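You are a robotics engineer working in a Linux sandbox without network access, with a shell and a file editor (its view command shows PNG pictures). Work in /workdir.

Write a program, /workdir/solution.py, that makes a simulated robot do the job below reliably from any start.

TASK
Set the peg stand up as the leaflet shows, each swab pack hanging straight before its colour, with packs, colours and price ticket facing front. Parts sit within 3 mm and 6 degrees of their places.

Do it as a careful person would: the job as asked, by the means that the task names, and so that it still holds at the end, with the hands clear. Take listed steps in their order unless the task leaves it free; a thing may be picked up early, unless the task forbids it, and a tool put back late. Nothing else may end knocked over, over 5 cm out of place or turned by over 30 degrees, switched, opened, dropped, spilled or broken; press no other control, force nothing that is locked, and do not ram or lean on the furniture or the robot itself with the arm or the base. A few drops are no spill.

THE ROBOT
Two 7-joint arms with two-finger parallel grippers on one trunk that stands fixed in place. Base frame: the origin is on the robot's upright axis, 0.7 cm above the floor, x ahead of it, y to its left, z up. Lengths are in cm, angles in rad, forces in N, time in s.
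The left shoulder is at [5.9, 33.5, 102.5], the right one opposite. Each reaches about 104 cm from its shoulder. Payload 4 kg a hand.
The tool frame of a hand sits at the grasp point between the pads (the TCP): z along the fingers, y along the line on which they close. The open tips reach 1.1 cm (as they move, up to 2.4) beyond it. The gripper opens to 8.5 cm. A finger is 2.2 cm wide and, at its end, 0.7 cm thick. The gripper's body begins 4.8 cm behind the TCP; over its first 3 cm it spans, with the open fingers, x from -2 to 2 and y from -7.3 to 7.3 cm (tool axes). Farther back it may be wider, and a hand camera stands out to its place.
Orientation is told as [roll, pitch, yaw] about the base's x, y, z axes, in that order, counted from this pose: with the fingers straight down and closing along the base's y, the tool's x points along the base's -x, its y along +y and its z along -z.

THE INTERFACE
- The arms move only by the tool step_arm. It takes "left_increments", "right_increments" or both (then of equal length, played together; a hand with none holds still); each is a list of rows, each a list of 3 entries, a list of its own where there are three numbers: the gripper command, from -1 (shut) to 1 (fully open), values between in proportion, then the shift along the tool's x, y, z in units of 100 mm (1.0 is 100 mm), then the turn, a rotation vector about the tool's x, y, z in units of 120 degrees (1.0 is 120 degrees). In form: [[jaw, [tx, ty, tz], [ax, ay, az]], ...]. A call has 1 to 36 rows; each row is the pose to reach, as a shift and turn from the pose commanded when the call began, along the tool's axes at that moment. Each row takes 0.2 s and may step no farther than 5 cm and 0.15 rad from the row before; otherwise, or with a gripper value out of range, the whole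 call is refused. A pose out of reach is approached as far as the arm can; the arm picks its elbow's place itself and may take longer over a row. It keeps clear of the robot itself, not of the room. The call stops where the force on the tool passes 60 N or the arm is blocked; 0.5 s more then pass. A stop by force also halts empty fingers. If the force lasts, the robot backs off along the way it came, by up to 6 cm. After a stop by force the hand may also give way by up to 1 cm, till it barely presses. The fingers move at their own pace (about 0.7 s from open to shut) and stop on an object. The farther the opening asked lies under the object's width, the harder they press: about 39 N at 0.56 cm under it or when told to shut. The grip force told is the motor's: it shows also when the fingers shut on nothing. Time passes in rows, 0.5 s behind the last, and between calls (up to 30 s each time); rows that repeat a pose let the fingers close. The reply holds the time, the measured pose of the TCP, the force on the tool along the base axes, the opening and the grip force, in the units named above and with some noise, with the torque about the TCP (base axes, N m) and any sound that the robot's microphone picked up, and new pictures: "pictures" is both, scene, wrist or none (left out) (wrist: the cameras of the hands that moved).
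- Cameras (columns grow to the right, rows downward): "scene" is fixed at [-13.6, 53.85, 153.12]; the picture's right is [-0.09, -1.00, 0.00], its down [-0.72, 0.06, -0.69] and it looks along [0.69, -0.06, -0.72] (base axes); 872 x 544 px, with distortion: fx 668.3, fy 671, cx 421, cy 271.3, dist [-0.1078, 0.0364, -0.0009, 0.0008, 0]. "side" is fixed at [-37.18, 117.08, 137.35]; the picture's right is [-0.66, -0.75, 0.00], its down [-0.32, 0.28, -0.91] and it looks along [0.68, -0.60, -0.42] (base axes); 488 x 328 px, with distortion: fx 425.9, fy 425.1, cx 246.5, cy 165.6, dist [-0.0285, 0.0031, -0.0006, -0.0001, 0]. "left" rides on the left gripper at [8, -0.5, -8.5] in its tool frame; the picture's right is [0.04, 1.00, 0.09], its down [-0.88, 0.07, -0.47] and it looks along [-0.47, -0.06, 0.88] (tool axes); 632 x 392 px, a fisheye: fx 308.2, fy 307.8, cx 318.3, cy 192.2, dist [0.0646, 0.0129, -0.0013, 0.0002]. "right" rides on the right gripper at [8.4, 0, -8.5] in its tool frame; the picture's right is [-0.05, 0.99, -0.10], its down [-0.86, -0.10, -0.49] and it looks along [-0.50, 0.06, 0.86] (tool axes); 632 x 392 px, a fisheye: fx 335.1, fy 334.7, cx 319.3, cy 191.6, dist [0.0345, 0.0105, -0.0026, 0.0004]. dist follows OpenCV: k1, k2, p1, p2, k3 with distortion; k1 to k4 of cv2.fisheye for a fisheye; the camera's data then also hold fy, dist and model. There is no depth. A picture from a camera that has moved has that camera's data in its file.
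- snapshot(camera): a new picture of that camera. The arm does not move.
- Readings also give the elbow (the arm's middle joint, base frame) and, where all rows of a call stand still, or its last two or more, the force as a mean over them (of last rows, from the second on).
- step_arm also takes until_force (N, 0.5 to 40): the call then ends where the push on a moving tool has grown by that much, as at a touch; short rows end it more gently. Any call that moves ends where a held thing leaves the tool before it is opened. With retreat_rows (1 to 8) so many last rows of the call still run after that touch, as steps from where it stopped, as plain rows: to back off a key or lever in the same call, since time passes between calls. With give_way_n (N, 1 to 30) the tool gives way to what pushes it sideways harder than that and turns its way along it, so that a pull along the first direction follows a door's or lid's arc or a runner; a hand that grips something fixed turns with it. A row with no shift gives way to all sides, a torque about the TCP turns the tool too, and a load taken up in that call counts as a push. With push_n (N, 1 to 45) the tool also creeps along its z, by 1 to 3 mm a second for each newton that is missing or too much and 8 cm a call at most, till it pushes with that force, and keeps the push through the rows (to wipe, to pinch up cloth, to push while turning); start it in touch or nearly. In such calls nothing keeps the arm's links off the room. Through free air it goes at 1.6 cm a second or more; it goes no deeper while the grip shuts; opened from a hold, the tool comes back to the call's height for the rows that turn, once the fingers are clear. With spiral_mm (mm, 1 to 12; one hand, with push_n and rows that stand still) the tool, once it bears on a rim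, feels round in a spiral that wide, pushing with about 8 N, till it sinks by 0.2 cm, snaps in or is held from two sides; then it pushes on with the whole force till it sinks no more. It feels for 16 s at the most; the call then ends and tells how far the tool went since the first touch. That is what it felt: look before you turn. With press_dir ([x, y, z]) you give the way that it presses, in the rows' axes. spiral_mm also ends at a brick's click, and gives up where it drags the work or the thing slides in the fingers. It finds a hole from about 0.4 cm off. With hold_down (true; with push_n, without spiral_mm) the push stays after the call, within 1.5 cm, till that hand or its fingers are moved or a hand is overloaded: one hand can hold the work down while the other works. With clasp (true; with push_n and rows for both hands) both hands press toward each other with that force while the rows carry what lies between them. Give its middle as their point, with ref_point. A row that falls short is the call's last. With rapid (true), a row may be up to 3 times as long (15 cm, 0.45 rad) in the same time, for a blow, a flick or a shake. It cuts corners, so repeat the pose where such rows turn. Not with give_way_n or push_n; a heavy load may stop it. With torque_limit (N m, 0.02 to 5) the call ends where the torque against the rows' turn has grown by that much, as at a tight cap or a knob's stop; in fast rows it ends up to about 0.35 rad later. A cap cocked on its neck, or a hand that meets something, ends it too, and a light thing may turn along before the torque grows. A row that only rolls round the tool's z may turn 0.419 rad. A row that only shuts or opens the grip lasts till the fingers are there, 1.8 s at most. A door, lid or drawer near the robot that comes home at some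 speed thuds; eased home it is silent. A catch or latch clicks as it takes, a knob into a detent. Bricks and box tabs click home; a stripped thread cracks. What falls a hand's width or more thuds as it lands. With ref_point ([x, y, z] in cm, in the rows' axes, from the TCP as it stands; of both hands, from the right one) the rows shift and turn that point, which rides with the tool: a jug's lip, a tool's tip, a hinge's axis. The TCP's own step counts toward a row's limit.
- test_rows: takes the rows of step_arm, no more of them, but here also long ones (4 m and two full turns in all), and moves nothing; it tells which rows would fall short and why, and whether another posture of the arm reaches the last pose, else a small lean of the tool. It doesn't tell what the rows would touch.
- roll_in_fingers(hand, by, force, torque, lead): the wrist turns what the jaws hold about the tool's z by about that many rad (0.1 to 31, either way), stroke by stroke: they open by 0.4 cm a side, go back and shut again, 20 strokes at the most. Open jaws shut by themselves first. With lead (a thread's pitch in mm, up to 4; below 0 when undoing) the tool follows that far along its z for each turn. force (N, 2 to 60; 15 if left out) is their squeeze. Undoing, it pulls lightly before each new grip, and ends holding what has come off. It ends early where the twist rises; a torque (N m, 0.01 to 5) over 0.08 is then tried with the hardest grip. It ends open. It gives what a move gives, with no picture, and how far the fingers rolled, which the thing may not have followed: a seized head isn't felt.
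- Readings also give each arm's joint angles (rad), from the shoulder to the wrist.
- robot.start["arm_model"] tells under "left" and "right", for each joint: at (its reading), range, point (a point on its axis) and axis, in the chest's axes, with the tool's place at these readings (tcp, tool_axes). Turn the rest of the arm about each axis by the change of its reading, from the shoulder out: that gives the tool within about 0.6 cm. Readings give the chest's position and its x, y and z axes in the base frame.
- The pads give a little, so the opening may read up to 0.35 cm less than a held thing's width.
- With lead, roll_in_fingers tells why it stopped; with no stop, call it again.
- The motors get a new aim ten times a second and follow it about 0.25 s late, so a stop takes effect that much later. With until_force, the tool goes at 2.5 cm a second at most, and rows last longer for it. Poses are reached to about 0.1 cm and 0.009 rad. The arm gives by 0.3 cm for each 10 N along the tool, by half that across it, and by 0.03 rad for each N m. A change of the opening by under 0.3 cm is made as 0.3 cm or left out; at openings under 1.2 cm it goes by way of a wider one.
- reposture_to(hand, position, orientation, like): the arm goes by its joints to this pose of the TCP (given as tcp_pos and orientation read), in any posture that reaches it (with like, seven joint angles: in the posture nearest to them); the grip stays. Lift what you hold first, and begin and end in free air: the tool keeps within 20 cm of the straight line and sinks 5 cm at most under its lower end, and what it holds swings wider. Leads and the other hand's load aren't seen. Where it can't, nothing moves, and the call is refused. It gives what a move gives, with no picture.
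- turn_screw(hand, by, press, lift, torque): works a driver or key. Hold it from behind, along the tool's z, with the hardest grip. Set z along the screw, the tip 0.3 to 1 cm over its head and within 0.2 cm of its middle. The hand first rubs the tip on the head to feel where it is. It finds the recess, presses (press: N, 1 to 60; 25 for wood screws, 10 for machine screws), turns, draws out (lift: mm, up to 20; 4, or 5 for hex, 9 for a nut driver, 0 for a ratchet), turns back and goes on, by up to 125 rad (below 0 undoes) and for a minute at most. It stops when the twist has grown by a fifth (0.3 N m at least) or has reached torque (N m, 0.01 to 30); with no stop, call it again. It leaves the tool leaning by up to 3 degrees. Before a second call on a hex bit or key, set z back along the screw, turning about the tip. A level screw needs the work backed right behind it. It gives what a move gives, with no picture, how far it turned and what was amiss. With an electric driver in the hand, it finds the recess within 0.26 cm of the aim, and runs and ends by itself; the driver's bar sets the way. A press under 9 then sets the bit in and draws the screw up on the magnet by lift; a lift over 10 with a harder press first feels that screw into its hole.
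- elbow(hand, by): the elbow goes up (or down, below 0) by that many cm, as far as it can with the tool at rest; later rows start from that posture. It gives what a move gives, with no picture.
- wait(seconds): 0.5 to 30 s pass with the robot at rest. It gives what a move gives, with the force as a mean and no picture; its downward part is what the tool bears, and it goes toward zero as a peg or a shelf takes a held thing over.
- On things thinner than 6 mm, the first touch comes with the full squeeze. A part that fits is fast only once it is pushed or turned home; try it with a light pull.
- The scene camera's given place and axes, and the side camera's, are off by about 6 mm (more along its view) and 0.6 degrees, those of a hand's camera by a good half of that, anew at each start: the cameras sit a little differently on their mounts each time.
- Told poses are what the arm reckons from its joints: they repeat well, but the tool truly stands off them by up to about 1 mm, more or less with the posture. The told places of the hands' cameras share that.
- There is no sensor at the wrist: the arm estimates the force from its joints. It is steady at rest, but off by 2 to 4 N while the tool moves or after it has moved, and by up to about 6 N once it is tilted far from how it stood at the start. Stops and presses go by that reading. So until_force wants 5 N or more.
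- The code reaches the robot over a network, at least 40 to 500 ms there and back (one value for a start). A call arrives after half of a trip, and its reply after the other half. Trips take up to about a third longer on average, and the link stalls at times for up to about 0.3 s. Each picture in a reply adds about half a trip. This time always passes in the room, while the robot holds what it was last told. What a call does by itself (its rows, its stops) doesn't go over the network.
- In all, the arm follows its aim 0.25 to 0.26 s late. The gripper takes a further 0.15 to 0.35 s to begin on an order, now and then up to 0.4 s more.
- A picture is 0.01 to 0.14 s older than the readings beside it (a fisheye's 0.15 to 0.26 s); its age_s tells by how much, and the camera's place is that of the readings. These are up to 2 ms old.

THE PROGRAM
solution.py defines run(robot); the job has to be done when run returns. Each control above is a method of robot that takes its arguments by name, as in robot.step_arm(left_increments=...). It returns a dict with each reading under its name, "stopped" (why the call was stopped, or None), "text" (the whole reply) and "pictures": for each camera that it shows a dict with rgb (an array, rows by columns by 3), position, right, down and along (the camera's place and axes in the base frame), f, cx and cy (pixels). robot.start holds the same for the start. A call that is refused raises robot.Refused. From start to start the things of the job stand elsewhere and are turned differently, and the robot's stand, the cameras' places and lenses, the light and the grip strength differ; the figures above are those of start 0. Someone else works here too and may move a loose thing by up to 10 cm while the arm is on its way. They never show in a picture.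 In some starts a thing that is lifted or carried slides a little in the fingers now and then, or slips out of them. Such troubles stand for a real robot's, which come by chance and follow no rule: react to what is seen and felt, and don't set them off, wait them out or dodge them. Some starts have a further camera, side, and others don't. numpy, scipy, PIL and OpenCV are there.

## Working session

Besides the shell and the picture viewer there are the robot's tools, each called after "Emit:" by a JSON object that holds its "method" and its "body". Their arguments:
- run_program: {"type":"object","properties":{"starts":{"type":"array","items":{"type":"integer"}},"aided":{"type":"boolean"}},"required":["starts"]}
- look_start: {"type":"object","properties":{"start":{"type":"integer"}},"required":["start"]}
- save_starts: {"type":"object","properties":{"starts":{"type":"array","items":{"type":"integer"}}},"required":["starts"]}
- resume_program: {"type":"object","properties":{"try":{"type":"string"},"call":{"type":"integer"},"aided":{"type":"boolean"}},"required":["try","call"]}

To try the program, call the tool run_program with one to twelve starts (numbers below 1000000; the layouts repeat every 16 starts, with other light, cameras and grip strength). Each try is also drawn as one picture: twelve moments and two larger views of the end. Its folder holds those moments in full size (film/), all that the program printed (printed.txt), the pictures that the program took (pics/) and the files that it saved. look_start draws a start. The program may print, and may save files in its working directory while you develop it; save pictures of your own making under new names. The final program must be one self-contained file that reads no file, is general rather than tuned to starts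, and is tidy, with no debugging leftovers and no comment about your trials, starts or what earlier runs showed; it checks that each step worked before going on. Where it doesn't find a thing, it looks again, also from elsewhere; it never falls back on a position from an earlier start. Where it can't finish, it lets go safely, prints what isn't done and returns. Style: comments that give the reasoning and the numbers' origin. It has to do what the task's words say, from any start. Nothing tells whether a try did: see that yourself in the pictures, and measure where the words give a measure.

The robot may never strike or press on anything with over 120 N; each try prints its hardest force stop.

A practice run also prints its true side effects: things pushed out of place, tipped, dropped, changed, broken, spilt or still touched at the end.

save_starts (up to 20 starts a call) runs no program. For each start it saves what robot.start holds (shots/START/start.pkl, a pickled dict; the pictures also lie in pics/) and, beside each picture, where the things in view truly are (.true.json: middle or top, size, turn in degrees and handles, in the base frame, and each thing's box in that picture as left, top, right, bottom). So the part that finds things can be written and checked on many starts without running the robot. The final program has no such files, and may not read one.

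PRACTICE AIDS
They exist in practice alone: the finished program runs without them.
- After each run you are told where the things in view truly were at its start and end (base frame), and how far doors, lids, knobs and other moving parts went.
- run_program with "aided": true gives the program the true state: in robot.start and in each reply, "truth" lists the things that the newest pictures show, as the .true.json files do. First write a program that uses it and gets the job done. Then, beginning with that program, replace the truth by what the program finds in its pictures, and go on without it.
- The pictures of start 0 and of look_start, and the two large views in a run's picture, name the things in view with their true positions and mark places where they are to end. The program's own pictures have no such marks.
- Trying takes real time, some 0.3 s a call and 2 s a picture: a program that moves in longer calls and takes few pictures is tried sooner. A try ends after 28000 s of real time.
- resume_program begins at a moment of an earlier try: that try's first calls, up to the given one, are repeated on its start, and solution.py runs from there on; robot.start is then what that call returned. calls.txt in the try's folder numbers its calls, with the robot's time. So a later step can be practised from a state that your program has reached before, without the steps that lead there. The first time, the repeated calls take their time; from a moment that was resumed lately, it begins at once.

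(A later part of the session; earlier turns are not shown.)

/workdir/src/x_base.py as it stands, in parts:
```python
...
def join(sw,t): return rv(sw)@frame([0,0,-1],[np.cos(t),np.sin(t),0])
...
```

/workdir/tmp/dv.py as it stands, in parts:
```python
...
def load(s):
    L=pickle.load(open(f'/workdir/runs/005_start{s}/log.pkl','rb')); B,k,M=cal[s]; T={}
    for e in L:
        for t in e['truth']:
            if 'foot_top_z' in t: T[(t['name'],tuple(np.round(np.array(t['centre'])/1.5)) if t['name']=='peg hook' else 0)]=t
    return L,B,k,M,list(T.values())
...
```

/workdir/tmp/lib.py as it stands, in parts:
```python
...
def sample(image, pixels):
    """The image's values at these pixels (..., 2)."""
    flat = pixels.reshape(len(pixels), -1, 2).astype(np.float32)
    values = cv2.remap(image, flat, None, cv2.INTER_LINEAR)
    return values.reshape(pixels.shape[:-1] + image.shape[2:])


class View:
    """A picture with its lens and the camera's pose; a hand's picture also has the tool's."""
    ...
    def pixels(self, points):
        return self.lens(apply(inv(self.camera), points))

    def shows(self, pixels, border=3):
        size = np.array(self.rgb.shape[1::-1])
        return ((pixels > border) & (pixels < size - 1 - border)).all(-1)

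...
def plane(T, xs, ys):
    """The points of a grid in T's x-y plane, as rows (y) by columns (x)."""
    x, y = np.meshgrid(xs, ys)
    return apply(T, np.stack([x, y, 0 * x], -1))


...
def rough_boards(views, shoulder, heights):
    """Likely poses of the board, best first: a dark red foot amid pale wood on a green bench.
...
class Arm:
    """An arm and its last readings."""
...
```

```bash
cd /workdir && sed -n 421,810p src/f_job.py; cat src/z_dev.py
```

```text
# in; and how far past its expected place the slot's end is felt for.
SEATS = {"panel": (2.0, 1.4, 0.3), "hook": (1.6, 0.6, 0.2), "ticket": (1.3, 1.5, 0.8)}
ROCKING = 0.05                  # the panel's play of 0.1 cm over its slot's depth
PACK_Y = -2.94                  # a pack's place along its peg, from the leaflet's view from above
PACK_LEAN = np.radians(5)       # a pack hangs so, because the blister's weight is before the card
HOLE_PLAY = 0.4                 # the hole's radius less the peg's


class Job(Handler):
    """Sets the stand up."""

    def __init__(self, robot):
        super().__init__(robot)
        self.undone = set(sum(STEPS, []))

    def on_stand(self, name):
        return [thing for thing in self.built if thing.part.name == name]

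    def places(self, name):
        """The free places for such a part: the thing that takes it, and its pose in that one's frame."""
        k = self.kit.scale
        if name in ("panel", "ticket"):
            y = PANEL_Y if name == "panel" else TICKET_Y
            return [(Thing(self.kit.foot, self.board), shift(0, y * k, (FOOT_TOP - SEATS[name][0]) * k))]
        panel, hooks = self.built[0], self.on_stand("hook")
        if name == "hook":
            homes = [shift(x * k, 0, (NOTCH_FLOOR - HOOK_SLOT) * k) for x in NOTCHES]
            return [(panel, home) for home in homes
                    if all(norm((panel.pose @ home - hook.pose)[:3, 3]) > 3 for hook in hooks)]
        hooks.sort(key=lambda hook: hook.middle @ panel.pose[:3, 0])
        return [(hooks[self.stripes.index(name.split()[0])], self.on_peg(PACK_Y * k, HOLE_PLAY * k))]

    # -- the panel's lean

    def pivot(self):
        """The point halfway down its slot about which the panel rocks."""
        return apply(self.built[0].pose, SEATS["panel"][0] / 2 * self.kit.scale * Z)

    def lean(self):
        """How far the panel leans back."""
        return self.built[0].pose[:3, 2] @ self.board[:3, 1]

    def rocked(self, angle):
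        """The turn that leans the panel back by this angle."""
        return turn(-angle * self.board[:3, 0], self.pivot())

    def note_rocking(self, angle):
        rocking = self.rocked(angle)
        for thing in self.built:
            if thing.part.kind != "ticket":
                thing.pose = rocking @ thing.pose

    def measure(self, base, views):
        """Bring up to date the pose of the thing that takes a part.

        The foot shifts a little between its stops. The panel rocks in its slot with all that it
        bears, so the fit starts from several leans, of which the last known is favoured.
        """
        others = sum((thing.solid for thing in self.loose + self.built if thing is not base),
                     self.held().solid if self.load else NO_BOXES)
        starts = [base.pose]
        if base in self.built:
            others += self.kit.foot.boxes.at(self.board)
            starts += [self.rocked(lean - self.lean()) @ base.pose for lean in np.linspace(-ROCKING, ROCKING, 7)]
        doubt = {"foot": (0.1, 0.1, 0.01, 1e-4, 1e-4, 0.003), "panel": (0.02, 0.05, 0.02, 0.01, 1e-4, 0.003),
                 "hook": (0.1, 0.2, 0.03, 0.005, 0.003, 0.02)}[base.part.kind]
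        fits = [refine(base.part, views, T, others, doubt) for T in starts]
        T, share = max(fits, key=lambda fitted: fitted[1] + 0.12 * (fitted is fits[0]))
        report(self, "base", Thing(base.part, T), views, share)  #dev
        if share > 0.35:
            if base in self.built:
                was, now = (apply(P, 2 * base.part.middle) - self.pivot() for P in (base.pose, T))
                self.note_rocking((now - was) @ self.board[:3, 1] / now[2])
            base.pose = T

    def square_up(self):
        """Lean the panel back between open fingers, and let it come upright again.

        That levers its lower edge against the slot's front wall, so that the packs' weight finds
        no play in which to tip it forward.
        """
        panel, k, arm = self.built[0], self.kit.scale, self.arm
        play, (_, thick, high) = 0.7, panel.part.size
        options = [Grasp(NOTCHES[2] / 2 * k * side + (high - 1.1) * Z, -Z, side, thick + 2 * play) for side in (X, -X)]
        over = min(options, key=lambda grasp: arm.posture(panel.pose @ grasp.pose)[1])
        arm.grip(over.width)
        self.go(shift(z=3) @ panel.pose @ over.pose)
        self.measure(panel, [self.look()])
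        if not arm.line(panel.pose @ over.pose, step=0.4, until_force=6):
            raise Failed("the fingers did not go over the panel")
        upright, back = self.rocked(-self.lean()) @ panel.pose @ over.pose, self.board[:3, 1]
        # Without packs the panel may stay leaning back, so the other finger follows it forward.
        arm.line(*[pose(y * back) @ upright for y in (ROCKING * high + play + 0.1, 0.25 - play, 0)], step=0.12)
        self.note_rocking(-self.lean())
        self.undone.update(PACKS)
        arm.follow(shift(z=4) @ upright)

    # -- panel, hooks and ticket

    def tap(self, T):
        """Stand the load on its lower edge at T, as one squares a deck of cards.

        The camera sees panel and ticket edge on and can't tell if they have slid or sagged. The
        touch turns them level between the pads and tells how low they hang.
        """
        tool = T @ self.grasp.pose
        self.go(T @ shift(0, -2.3, 3.5) @ self.grasp.pose)
        self.arm.follow(shift(z=2.3) @ tool)
        self.look()  #dev
        if self.arm.line(shift(z=-1) @ tool, step=0.2, until_force=12):
            raise Failed("it was not felt to touch the foot")
        log("tap", self.arm.tool[2, 3] - tool[2, 3], self.arm.force)  #dev
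        self.gripped = self.load.pose = inv(self.grasp.pose) @ shift(z=tool[2, 3] - self.arm.tool[2, 3])

    def seat(self, base, home):
        """Lower the load into its slot or notch, which has 0.1 cm of play.

        Tilted, with one corner first, it only has to be right across the slot. That corner then
        feels for the slot's end, and the rest is turned down after it.
        """
        arm, part, k = self.arm, self.load.part, self.kit.scale
        hook = part.kind == "hook"
        depth, rise, press = np.multiply(SEATS[part.kind], (k, 1, 1))
        legs = HOOK_SLOT * k * hook         # a hook's legs reach this far below the bridge that sits
        side = np.sign(apply(self.grasp.pose, (2, 0, -10))[0]) * (-1 if hook else 1)
        corner, inset = np.array([side * part.size[0] / 2, 0, legs]), 0.45 * rise

        def at(x, y, z, tilt=1):
            """The tool's pose with the leading corner so far from its corner of the opening."""
            return self.holding(base.pose @ home @ shift(side * x, y, depth + z)
                                @ turn(tilt * side * rise / part.size[0] * Y, corner))

        def corners():
            """How far the two lower corners are from their places."""
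            both = np.array([corner, corner * (-1, 1, 1)])
            return apply(inv(base.pose @ home) @ self.held().pose, both) - both

        def now(tag, *more):  #dev
            log(tag, *more, ((corners()[0] - depth * Z) * (side, 1, 1)).round(2), round(corners()[1, 2] - depth, 2), (arm.force @ self.board[:3, :3]).round(1))  #dev

        if hook:
            self.go(at(-inset, -3, legs + 2.5))
            self.check_load()
            self.arm.follow(at(-inset, 0, legs + 2.3))
        else:
            self.tap(base.pose @ home @ shift(0, -0.35 - part.size[1], depth))
        for y in (0, 0.06, -0.06, 0.12, -0.12, 0.2, -0.2):
            self.arm.follow(at(-inset, 0, legs + 0.8))
            self.measure(base, [self.check_load()])
            self.arm.follow(at(-inset, y, legs + 0.5))
            if not arm.line(at(-inset, y, -rise / 2), step=0.2, until_force=6):
                now("blocked", y)  #dev
                continue
            now("entered", y)  #dev
            wall = 0
            if not arm.line(at(press, y, -rise / 2), step=0.12, until_force=6):
                wall = side * corners()[0, 0]
            now("slid", wall)  #dev
            arm.line(at(wall + min(press, 0.25), y, -0.6 * rise, 0), step=0.15, angle=0.04)
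            now("upright")  #dev
            arm.line(at(wall, y, -0.9 * depth, 0), at(wall, y, -depth - 1.5, 0), step=0.2, until_force=8)
            now("home")  #dev
            self.check_load(hanging=False)
            now("seen")  #dev
            if corners()[:, 2].max() < 0.5:
                return
            self.arm.follow(shift(z=depth + legs + 0.5 - corners()[:, 2].min()) @ arm.aim)
        raise Failed("it did not go in")

    # -- packs

    def on_peg(self, y, drop):
        """A hanging pack's pose in the hook's frame, with its hole by drop under the peg's axis."""
        k = self.kit.scale
        height = np.interp(-y, -PEG[:, 1] * k, PEG[:, 2] * k) - drop
        return shift(0, y, height) @ turn(PACK_LEAN * X) @ shift(z=-PACK_HOLE * k)

    def hanging(self, hook, y, drop):
        """The same in the base frame, but square to the board however the hook is turned."""
        T = hook.pose @ self.on_peg(y, drop)
        return turn(rotvec(self.board @ inv(hook.pose)), apply(T, PACK_HOLE * self.kit.scale * Z)) @ T

    def thread(self, hook):
        """Bring the pack's hole over the peg, as far as its place."""
        k = self.kit.scale
        tip = PEG[1, 1] * k

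        def at(y, drop):
            return self.holding(self.hanging(hook, y, drop))

        self.go(at(tip - 3.5, 0))
        self.check_load()
        for drop in (0, 0.3, -0.3):
            self.arm.follow(at(tip - 0.8, drop))
            view = self.check_load()
            self.measure(hook, [view])
            peg = np.linspace(*PEG * k, 12)[5:10, None] + np.linspace(-0.2 * X, 0.2 * X, 5)
            if view.paint_at("steel", apply(hook.pose, peg))[..., 0].max(1).mean() < 0.25:
                self.note_fallen(hook)
                raise Failed("its hook is no longer there")
            before = self.load.pose
            went = self.arm.line(at(tip - 0.4, drop), at(PACK_Y * k, drop), step=0.3, angle=0.04, until_force=6)
            log("thread", went, self.arm.force @ self.board[:3, :3])  #dev
            self.measure(hook, [self.check_load(hanging=False)])
            # A peg that misses the hole is felt, or it turns the pack in the fingers.
            if went and norm(rotvec(inv(before) @ self.load.pose)) < 0.12:
                return
        self.arm.follow(at(tip - 2, drop))
        raise Failed("its hole did not go over the peg")

    def hang(self, hook):
        """Lower the threaded pack till the peg bears it."""
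        k = self.kit.scale
        poses = [self.hanging(hook, PACK_Y * k, drop) for drop in (0.1, HOLE_PLAY * k + 0.1)]
        self.arm.line(*map(self.holding, poses), step=0.15, angle=0.04)
        log("lowered", self.arm.force @ self.board[:3, :3])  #dev

    # -- the steps

    def arrived(self):
        """Whether the load is within a peg's free length of the place that it is meant for."""
        if self.load.place is None:
            return False
        base, home = self.load.place
        return norm(apply(base.pose @ home, self.load.part.middle) - self.held().middle) < 3

    def install(self, name, attempt):
        """Fetch such a part, unless it is in the hand, and leave it at its place."""
        places = self.places(name)
        goals = [base.pose @ home for base, home in places]
        if not self.load:
            self.fetch(name, goals, attempt // 2)
        if self.grasp.flat:
            self.hand_over(goals[0])
        self.load.place = min(places, key=lambda place: self.effort(place[0].pose @ place[1], self.grasp))
        base, home = self.load.place
        if self.load.part.kind == "pack":
            if not self.arrived():
                self.thread(base)
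            self.hang(base)
        else:
            self.seat(base, home)
        self.release(self.built)
        self.undone.update(PANEL)
        if len(places) == 1:                # that was the last one, so other sightings were false
            self.loose = [thing for thing in self.loose if thing.part.name != name]

    def review(self, thing):
        """Look at a thing on the stand; gives how far it is shifted and turned from its place."""
        (base, home), part, k = thing.place, thing.part, self.kit.scale
        pack = part.kind == "pack"
        anchor, target = PACK_HOLE * k * Z * pack, apply(base.pose @ home, 0.8 * part.size[2] * Z)
        # Weight keeps a pack plumb. From the front its edges are lost against its stripe.
        doubt = (0.2, 0.3, 0.15, 0.01, 0.015, 0.08) if pack else (0.2, 0.2, 0.3, 0.03, 0.04, 0.08)
        front = 0.05 if pack else -0.5
        for aside, distance in ((0.45, 18), (0.2, 22)):
            views = self.look_at(target, [self.board[:3, :3] @ (x, front, 1) for x in (aside, -aside)], distance)
            if not views:
                continue
            self.measure(base, views)
            place = self.hanging(base, PACK_Y * k, HOLE_PLAY * k) if pack else base.pose @ home
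            guesses = {"pack": [shift(y=y) for y in (-2, -1, 1)], "panel": [turn(a * X) for a in (-ROCKING, ROCKING)]}
            fits = [refine(part, views, place @ guess, self.obstacles(thing), doubt, anchor, (14, 10, 7, 5, 3, 2))
                    for guess in [np.eye(4)] + guesses.get(part.kind, [shift(z=0.7), shift(z=1.4)])]
            T, share = max(fits, key=lambda fitted: fitted[1] + 0.05 * (fitted is fits[0]))
            off = inv(place) @ T
            report(self, "review", Thing(part, T), views, share, cover(part, views, T[None]), (apply(off, anchor) - anchor).round(2), np.degrees(rotvec(off)).round(1))  #dev
            if share > 0.25:
                thing.pose = T
                if part.kind == "panel":
                    self.stripes = stripes(views, T, k)
                return apply(off, anchor) - anchor, rotvec(off)
        self.note_fallen(thing)
        raise Failed("it is not seen at its place")

    def note_fallen(self, thing):
        """Have the thing, and all that it bore, looked for on the bench under where it last was."""
        self.built = [other for other in self.built if other is not thing]
        for borne in [other for other in self.built if other.place[0] is thing]:
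            self.note_fallen(borne)
        self.loose.append(Thing(thing.part, shift(z=self.board[2, 3] - thing.pose[2, 3]) @ thing.pose))
        self.fell[thing.part.name] = thing.pose[:3, 0]
        self.undone.update(item for item in sum(STEPS, []) if item[0] == thing.part.name)

    def recover(self):
        """Get the hand clear after a step went wrong, and note it if the load is gone."""
        arm = self.arm
        if self.load and self.empty():
            (self.built.append if self.arrived() else self.note_fallen)(self.held())
            self.load = None
        if not self.load:
            arm.grip(arm.opening + SPARE * (self.grasp is not None and arm.opening < self.grasp.width + 0.5))
        elif self.load.part.kind == "pack" and self.arrived():
            return                          # it is on its peg, and would lift the hook out
        self.arm.follow(shift(z=4) @ arm.aim)
        if self.load and self.load.part.kind == "hook":
            self.set_aside()                # a new grip undoes any slide that the camera missed

    def in_place(self, thing, leeway):
        """Whether a thing on the stand is seen to sit right.

        The task allows 0.3 cm and 0.1 rad. Slots and notches hold their parts that well once they
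        are down, except that the panel's lean shifts the hooks by 0.17 cm for each 0.01 rad.
        A pack is free to slide along its peg and to turn.
        """
        shifted, turned = map(abs, self.review(thing))
        if thing.part.kind == "pack":
            return shifted[1] < 0.2 * leeway and turned[2] < 0.05 * leeway
        if thing.part.kind == "panel" and len(self.built) > 1:
            return turned[0] < 0.009 * leeway
        return shifted[2] < 0.4 and turned.max() < 0.1

    def correct(self, thing):
        """Right a laden panel; take any other thing in the hand, to be placed anew."""
        log("AGAIN")  #dev
        if thing.part.kind == "panel" and len(self.built) > 1:
            self.square_up()
        else:
            self.take(thing, thing.grasp, 0.3 if thing.part.kind == "pack" else 4)

    def settle(self, name, count):
        """See to it that the count-th part of this name sits in its place; False if that fails."""
        for attempt in range(ATTEMPTS):
            if name.endswith("pack") and len(self.on_stand("hook")) < len(NOTCHES):
                break
            try:
                log("=====", name, attempt)  #dev
                if self.load or len(self.on_stand(name)) < count:
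                    self.install(name, attempt)
                elif name == "panel" and attempt == 0 and len(self.built) > 1:
                    self.square_up()
                thing = self.on_stand(name)[:count][-1]
                if self.in_place(thing, 1 + 0.1 * attempt):
                    checkpoint(self, "s%d" % len(self.built))  #dev
                    return len(self.on_stand(name)) >= count
                if attempt < ATTEMPTS - 1:
                    self.correct(thing)
            except (Failed, self.robot.Refused) as trouble:
                print(f"{name}: {trouble}")
                log("TROUBLE", name, trouble)  #dev
                with contextlib.suppress(Failed, self.robot.Refused):
                    self.recover()
        with contextlib.suppress(Failed, self.robot.Refused):
            self.leave()
        if self.load:
            raise Failed(f"the {name} could not be put down")
        return False

    def leave(self):
        """Put down what is still held, and lift the hand clear."""
        if self.load and self.empty():
            self.recover()
        elif self.load and self.arrived():
            self.release(self.built)
        elif self.load:
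            self.set_aside()
        self.arm.follow(self.arm.within_reach(shift(z=5) @ self.arm.aim))

    def go_through(self):
        """Take the steps in turn, as far as their parts get on to the stand."""
        for step in STEPS:
            for item in step:
                if item in self.undone and self.settle(*item):
                    self.undone.discard(item)
            if any(len(self.on_stand(name)) < count for name, count in step):
                return

    def run(self):
        # The left hand does the job. The right one draws in, out of the left wrist's way.
        self.helper.follow(self.helper.within_reach(shift(y=-20, z=3) @ self.helper.aim))
        self.find_board()
        checkpoint(self, "board")  #dev
        for _ in range(ROUNDS):
            self.go_through()


def run(robot):
    job = Job(robot)
    _D['job'] = job  #dev
    try:
        job.run()
    except (Failed, robot.Refused) as trouble:
        print(f"Stopped: {trouble}")
    with contextlib.suppress(Failed, robot.Refused):
        job.leave()
    undone = sorted({name for name, _ in job.undone})
    print("Not done: " + ", ".join(undone) if undone else "The peg stand is set up.")
import pickle, time, traceback, os, inspect as _insp
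np.set_printoptions(precision=3,suppress=True,linewidth=220)
_D=dict(n=0,t=0,pics=[],truth={},k=0,out=None)
def log(*a):
    if _D['out'] is None: _D['out']=open('dbg.txt','w')
    print('[%d %.0fs]'%(_D['n'],_D['t']),*[round(float(x),3) if isinstance(x,(float,np.floating)) else x for x in a],file=_D['out'],flush=True)
class Rec:
    def __init__(s,r): s._r=r; s.start=r.start; s.Refused=r.Refused
    def __getattr__(s,name):
        f=getattr(s._r,name)
        def call(**k):
            _D['n']+=1
            try: d=f(**k)
            except s.Refused as e: log('   REFUSED',name,str(e)[:300]); raise
            _D['t']=d.get('time_s',_D['t'])
            if name=='snapshot':
                a=_D['job'].arm; _D['truth']=d.get('truth',[])
                _D['pics'].append(dict(tag='/'.join(x.function for x in _insp.stack(0)[2:6]),n=_D['n'],pic=d['pictures'][k['camera']],tool=a.tool,w=a.opening,truth=d.get('truth',[])))
            else:
                extra=[l for l in d['text'].split('\n') if not l.startswith(('left','right','time_s','chest'))]
                if d['stopped'] or extra: log('   >>',str(d['stopped'])[:50 if 'changed by as' in str(d['stopped']) else 200],[l[:150] for l in extra if str(d['stopped'])[:20] not in l])
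            return d
        return call
def _crop(v,part,T,centre,half):
    c=v.pixels(apply(T,centre)[None])[0]; k=160/half
    A=np.array([[k,0,k*(half-c[0])],[0,k,k*(half-c[1])]]); im=cv2.warpAffine((255*(v.rgb*200/v.white/255).clip(0,1)**.7).astype(np.uint8)[:,:,::-1],A,(320,320),flags=cv2.INTER_CUBIC)
    P=apply(T,part.outline(apply(inv(T),v.camera[:3,3]))[0]); P=P[~v.fingers.hide(P,v.camera[:3,3])]
    for p in v.pixels(P): cv2.circle(im,tuple(np.int32((A@np.r_[p,1])*16).tolist()),16,(255,0,255) if 'green' in part.name else (0,255,0),-1,cv2.LINE_AA,4)
    return im
def report(job,tag,thing,views,*more):
    T=thing.pose; C=thing.part.solid.corners(); c=(C.min(0)+C.max(0))/2 if "pack" not in thing.part.name else np.array([0,-.7,5.6])*job.kit.scale; mid=apply(T,c); key=thing.part.name.split()[0]
    tr=[t for t in _D['truth'] if key in t['name'].split()]; e=''
    if tr:
        t=min(tr,key=lambda t:norm(t['centre']-mid)); e='ERR %s yaw %.0f/%s tilt %.0f/%s'%(((mid-t['centre'])@job.board[:3,:3]).round(2),np.degrees(heading(T[:3,0])),t.get('yaw'),np.degrees(np.arccos(T[2,2].clip(-1,1))),t.get('tilt'))
    L=inv(job.board)@T; log('#%d'%_D['k'],tag,thing.part.name,'m%.2f'%thing.merit,L[:3,3].round(2),np.degrees(rotvec(L)).round(1),*more,e)
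    for v in views[:3]:
        px=v.pixels(apply(T,C)).clip(0,(632,392)); im=_crop(v,thing.part,T,c,np.clip(abs(px-v.pixels(mid[None])).max()*1.15,30,200))
        cv2.putText(im,'%d %s'%(_D['k'],tag),(3,14),0,.5,(0,255,255),1,cv2.LINE_AA); _D.setdefault('crops',[]).append((_D['k'],tag,thing.part.name,cv2.imencode('.jpg',im)[1]))
    _D['k']+=1
def checkpoint(job,name):
    r=job.robot; job.robot=job.arm.robot=job.helper.robot=None
    for t in job.loose+job.built: t.__dict__.pop('dev',None)
    def flat(t): return None if t is None else (t.part.name,t.pose,t.merit)
    st={k:v for k,v in job.__dict__.items() if k not in('arm','helper','guest','kit','loose','built','load','grasp')}
    pickle.dump((st,job.arm.__dict__,job.kit.scale,[flat(t) for t in job.loose],[flat(t) for t in job.built],flat(job.load),_D['n']),open('cp_%s.pkl'%name,'wb'))
    job.robot=job.arm.robot=job.helper.robot=r; log('CHECKPOINT',name,'cpu %.0f'%time.process_time())
def restore(path,robot):
    st,arm,k,loose,built,load,n=pickle.load(open(path,'rb')); job=Job.__new__(Job); job.__dict__.update(st); job.arm=Arm.__new__(Arm); job.arm.__dict__.update(arm); job.kit=Kit(k)
    mk=lambda t:t and Thing(job.kit.named(t[0]),*t[1:]); job.loose=[mk(t) for t in loose]; job.built=[mk(t) for t in built]; job.load=mk(load); job.robot=job.arm.robot=robot; _D['n']=n
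    return job
_run=run
def run(robot):
    robot=Rec(robot)
    try: _run(robot); _D['job'].look(); log('END')
    except Exception: log(traceback.format_exc()); raise
    finally:
        pickle.dump(_D['pics'],open('log.pkl','wb')); pickle.dump(_D.get('crops',[]),open('crops.pkl','wb')); checkpoint(_D['job'],'end')
if RESUME.startswith('drop'):
    _todo=RESUME.split(':')[1].split(','); _play=Arm.play; _S={}
    def _dplay(arm,poses,**o):
        job=_D['job']; name=job.load and job.load.part.name.split()[0]
        if arm is job.arm and name in _todo and not job.grasp.flat and not o and any(x.function=='go' for x in _insp.stack(0)):
            rng=_S.setdefault('rng',np.random.default_rng(int(abs(arm.tool[0,3])*1000)))
            n=_S.setdefault('left',int(rng.uniform(.1,1)*len(poses))+1); _S['left']-=len(poses)
            if n<=len(poses):
                del _S['left']; _todo.remove(name)
                if not _play(arm,poses[:n]): return False
                log('DROPPED',name,n,len(poses),apply(inv(job.board),job.held().pose[:3,3])); j=arm.jaw
                arm.jaw=2*(arm.opening+1.5)/8.5-1; _play(arm,[arm.aim]*3); arm.jaw=j; _play(arm,[arm.aim]*2); arm.stopped='dropped it (dev)'; return False
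        return _play(arm,poses,**o)
    Arm.play=_dplay
```

```bash
cd /workdir && ls runs | tr '\n' ' '; echo; cat tmp/hist.py; cat tmp/sub.py; cat tmp/t31.py; for d in runs/0{1,2}*; do f=$(find $d -name dbg.txt | head -1); [ -n "$f" ] && echo "$d: $(grep -c gripped $f) grips; $(grep -E 'TROUBLE' $f | grep -v 'dev)' | grep -iE 'left the|leaves|slip|no longer hold' | cut -c1-70 | tr '\n' '|')"; done
```

```text
002_start15 004_start4 005_start0 005_start1 005_start10 005_start11 005_start13 005_start14 005_start2 005_start3 005_start5 005_start6 005_start7 005_start8 006_start4 007_start4 008_start5 009_start0 010_start0 011_start0 012_start0 012_start9 013_start0 013_start2 013_start5 013_start6 014_start1 014_start14 014_start3 014_start4 014_start7 014_start8 015_start14 015_start3 015_start8 016_start9 017_start10 018_start10 019_start10 020_start11 020_start12 021_start13 021_start15 021_start8 
import sys,pickle,glob,numpy as np,re
# hist.py glob regex : truth history in the (true) foot frame, unscaled
for d in sorted(glob.glob('/workdir/runs/'+sys.argv[1])):
    last=None; L=pickle.load(open(d+'/log.pkl','rb')); st,_,k,*_=pickle.load(open(d+'/cp_end.pkl','rb')); B=st['board'].copy(); print(d[-11:],round(k,3))
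    for e in L:
        for t in e['truth']:
            if t['name']=='stand foot': B[:3,3]=np.array(t['centre'])-(0,0,1.3*k)
        cur=[(t['name'][:5],(((np.array(t['centre'])-B[:3,3])@B[:3,:3])/k).round(2).tolist(),round((t['yaw']-np.degrees(np.arctan2(B[1,0],B[0,0]))+180)%360-180),t.get('tilt')) for t in e['truth'] if re.search(sys.argv[2],t['name']) and 'yaw' in t]
        if len(sys.argv)>3: cur=[c for c in cur if abs(c[1][0])<9 and abs(c[1][1])<5.5]
        if cur and cur!=last: print('  ',e['n'],e['tag'][:32],*[c for c in cur if not last or c not in last]); last=cur
def sub(f,*pairs):
    f='/workdir/src/'+f; s=open(f).read()
    for a,b in pairs:
        assert s.count(a)==1,(f,a,s.count(a)); s=s.replace(a,b)
    open(f,'w').write(s)
def span(f,a,b,new):
    f='/workdir/src/'+f; s=open(f).read(); assert s.count(a)==1,(a,s.count(a)); i=s.index(a); j=s.index(b,i+1) if b else len(s)
    open(f,'w').write(s[:i]+new+s[j:])
from dv import *
import lib
class R: pass
def job(run):
    r=R(); r.start=pickle.load(open('/workdir/shots/%d/start.pkl'%(int(run.split('start')[1])%16),'rb'))
    J=restore('/workdir/runs/%s/cp_end.pkl'%run,r); J.helper=Arm(r,'right'); J.arm=Arm(r,'left'); J.guest=NO_BOXES; J.fell={}; lib.log=lambda *a:print(*a); return J
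if __name__=='__main__':
  for run in ('015_start3','016_start9'):
    J=job(run); st,L=runlog(run); p=J.kit.packs['orange']
    if run=='015_start3': E=[e for e in L if 268<=e['n']<=274]; J.find(p,[e['v'] for e in E],np.array([[5,-5],[27,17]]))
    th=[t for t in J.loose if t.part.name==p.name][-1]; t=time.time()
    print(J.way_up(th,th.pose)[0],[(w@J.board[:3,:3],(inv(J.board)@T)[:3,2:].T) for T,w in itertools.islice(J.drags(th),1)],time.time()-t)
  k=J.kit.scale; J.loose=[]
  for p in (p,J.kit.ticket):
    t=time.time(); out=[]
    for f in flat_grasps(p,k)[::1 if p.kind=='ticket' else 5]:
        J.grasp=f; out.append(min([m[0] for g in grasps(p,k)[::3] for h in helper_grasps(p,k) if h.hand().gap(f.hand()+g.hand())>.4 for m in J.meetings(h,g)]+[9]))
    print(np.array(out),time.time()-t)
runs/010_start0: 2 grips; 
runs/011_start0: 1 grips; 
runs/012_start0: 3 grips; 
runs/012_start9: 8 grips; 
runs/013_start0: 7 grips; [71 126s] TROUBLE hook the arm was stopped on its way (stopped in row |
runs/013_start2: 8 grips; 
runs/013_start5: 6 grips; [135 267s] TROUBLE hook the arm was stopped on its way (stopped in row|
runs/013_start6: 7 grips; 
runs/014_start1: 7 grips; 
runs/014_start14: 3 grips; 
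runs/014_start3: 10 grips; 
runs/014_start4: 9 grips; 
runs/014_start7: 10 grips; 
runs/014_start8: 1 grips; 
runs/015_start14: 9 grips; 
runs/015_start3: 8 grips; [265 532s] TROUBLE orange pack the arm was stopped on its way (stopped|
runs/015_start8: 3 grips; 
runs/016_start9: 2 grips; 
runs/017_start10: 4 grips; 
runs/018_start10: 0 grips; 
runs/019_start10: 13 grips; 
runs/020_start11: 19 grips; 
runs/020_start12: 16 grips; [78 135s] TROUBLE hook the arm stopped in row 9 (left hand): the held |[182 311s] TROUBLE hook the arm stopped in row 3 (left hand): the held|
runs/021_start13: 5 grips; [79 142s] TROUBLE hook the arm stopped in row 12 (left hand): the held|[161 306s] TROUBLE hook the arm stopped in row 21 (left hand): the hel|
runs/021_start15: 16 grips; [422 766s] TROUBLE ticket the arm stopped in row 36 (left hand): the h|[469 875s] TROUBLE ticket the arm stopped in row 6 (left hand): the he|
runs/021_start8: 4 grips; [78 139s] TROUBLE hook the arm stopped in row 17 (left hand): the held|
```

```bash
cd /workdir; ls shots | tr '\n' ' '; ls shots/0 shots/0/pics
```

```text
0 1 10 11 12 13 14 15 16 17 18 19 2 20 21 22 23 24 25 26 27 28 29 3 30 31 32 33 34 35 4 5 6 7 8 9 shots/0:
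pics
start.pkl

shots/0/pics:
000_left.json
000_left.png
000_left.true.json
000_right.json
000_right.png
000_right.true.json
000_scene.json
000_scene.png
000_scene.true.json
000_side.json
000_side.png
000_side.true.json
```

```bash
cd /workdir && cat > tmp/t40.py <<'E'
import json,glob,numpy as np
for s in range(16):
    T={}
    for f in glob.glob('/workdir/shots/%d/pics/*.true.json'%s):
        d=json.load(open(f)); d=d if isinstance(d,list) else d.get('things',d)
        for t in d: T[t['name']]=t
    f=T['stand foot']; a=np.radians(f['yaw']); R=np.array([[np.cos(a),-np.sin(a),0],[np.sin(a),np.cos(a),0],[0,0,1]]); o=np.array(f['centre'])-(0,0,1.3)
    if s==0: print(list(T), T['stand foot'])
    out=[]
    for n,t in T.items():
        if not any(w in n for w in('hook','pack','panel','ticket','foot','holder','rack','rail')):
            c=t.get('centre',t.get('top'))
            out.append('%s %s %s'%(n[:12],((np.array(c)-o)@R).round().astype(int).tolist(),np.round(t.get('size',[])).astype(int).tolist()))
    print(s,round(f['yaw']),'sh',((np.array([5.9,33.5,102.5])-o)@R).round(),'; '.join(out))
E
python3 tmp/t40.py
```

```text
['back panel', 'peg hook', 'blue swab pack', 'green swab pack', 'orange swab pack', 'price ticket', 'stand foot', 'peg stand board'] {'name': 'stand foot', 'centre': [52.8, 43.7, 73.5], 'size': [21.9, 11.9, 2.6], 'yaw': -49.0, 'tilt': 0, 'foot_top_z': [72.2, 74.7], 'box': [245, 167, 406, 298]}
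0 -49 sh [-23. -42.  30.] peg stand bo [0, 0, 1] [74, 28, 4]Traceback (most recent call last):
  File "/workdir/tmp/t40.py", line 7, in <module>
    f=T['stand foot']; a=np.radians(f['yaw']); R=np.array([[np.cos(a),-np.sin(a),0],[np.sin(a),np.cos(a),0],[0,0,1]]); o=np.array(f['centre'])-(0,0,1.3)
      ~^^^^^^^^^^^^^^
KeyError: 'stand foot'
```

View /workdir/shots/13/pics/000_scene.png

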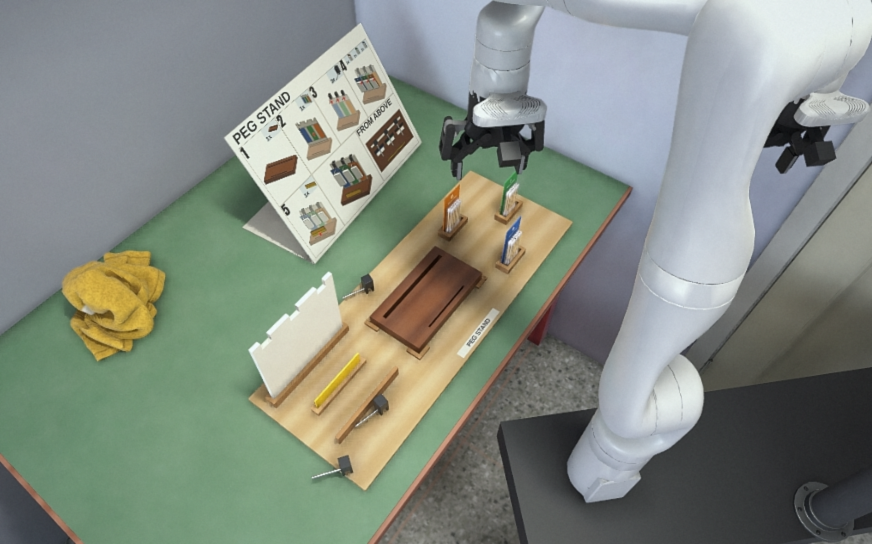

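```bash
cd /workdir/tmp && cat dv.py && cat > t41.py <<'E'
from dv import *
ims=[]
for s in range(16):
    st=pickle.load(open('/workdir/shots/%d/start.pkl'%s,'rb'))
    vs=[View(p) for p in st['pictures'].values()]
    class R: start=st
    a=Arm(R,'left'); B=rough_boards(vs,a.shoulder,a.shoulder[2]-np.arange(26,36,2))[0]
    G=plane(B,np.arange(-110,70,.55),np.arange(65,-30,-.55)); v=View(st['pictures']['scene'])
    im=sample(v.rgb,v.pixels(G))
    if 'side' in st['pictures']:
        w=View(st['pictures']['side']); i2=sample(w.rgb,w.pixels(G)); m=~v.shows(v.pixels(G)); im[m]=i2[m]
    im=np.ascontiguousarray(im[:,:,::-1].astype(np.uint8)); cv2.putText(im,str(s),(3,14),0,.5,(0,255,255),1); ims.append(im)
cv2.imwrite('a.jpg',np.vstack([np.hstack(ims[i:i+4]) for i in range(0,16,4)]))
E
python3 t41.py
```

```text
import sys; sys.path.insert(0,'/workdir/tmp')
from lib import *; import pickle,time
np.set_printoptions(precision=2,suppress=True,linewidth=200)
cal=pickle.load(open('/workdir/tmp/cal.pkl','rb'))
def load(s):
    L=pickle.load(open(f'/workdir/runs/005_start{s}/log.pkl','rb')); B,k,M=cal[s]; T={}
    for e in L:
        for t in e['truth']:
            if 'foot_top_z' in t: T[(t['name'],tuple(np.round(np.array(t['centre'])/1.5)) if t['name']=='peg hook' else 0)]=t
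    return L,B,k,M,list(T.values())
def tpose(t,k):
    T=pose(np.r_[t['centre'][:2],t['foot_top_z'][0]])@turn(np.radians(t['yaw'])*Z)
    if t['name']=='peg hook': T=T@shift(y=2.5*k)
    if 'pack' in t['name']: T=T@shift(y=.7*k)
    return T
def views(L,B,k,M):
    V=[View(e['pic'],e['tool'],e['w']).correct(M,(200,)*3) for e in L]
    P=plane(B,np.arange(-5,5,.2)*k,np.arange(-12.8,-11.4,.2)*k).reshape(-1,3)
    lab=np.concatenate([sample(v.rgb,v.pixels(P)) for v in V[:4]]); w=np.median(lab[lab[:,2]>np.quantile(lab[:,2],.6)],0)
    return [v.correct(M,w) for v in V]
def tile(ims,cols,out):
    ims=list(ims)
    while len(ims)%cols: ims.append(ims[0]*0)
    cv2.imwrite(out,np.vstack([np.hstack(ims[i:i+cols]) for i in range(0,len(ims),cols)]))
def crop(v,part,Ts,half=50,k=4,cols=((0,255,0),(0,0,255),(255,255,0)),centre=None):
    c=v.pixels(apply(Ts[0],part.solid.corners().mean(0) if centre is None else centre)[None])[0]
    A=np.array([[k,0,k*(half-c[0])],[0,k,k*(half-c[1])]]); im=cv2.warpAffine((255*(v.rgb*200/v.white/255).clip(0,1)**.7).astype(np.uint8)[:,:,::-1],A,(2*half*k,)*2,flags=cv2.INTER_CUBIC)
    for T,col in zip(Ts,cols):
        P=part.outline(apply(inv(T),v.camera[:3,3]))[0]
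        for p in v.pixels(apply(T,P)): cv2.circle(im,tuple(np.int32((A@np.r_[p,1])*16)),20,col,-1,cv2.LINE_AA,4)
    return im
def runlog(name,cp='end'):
    d='/workdir/runs/'+name; st,arm,k,loose,built,ld,n=pickle.load(open(d+'/cp_%s.pkl'%cp,'rb')); L=pickle.load(open(d+'/log.pkl','rb'))
    for e in L: e['v']=View(e['pic'],e['tool'],e['w']).correct(st['mount'],st['white'])
    st.update(k=k,loose=loose,built=built); return st,L
def show(v): return (255*(v.rgb*200/v.white/255).clip(0,1)**.7).astype(np.uint8)[:,:,::-1].copy()
```

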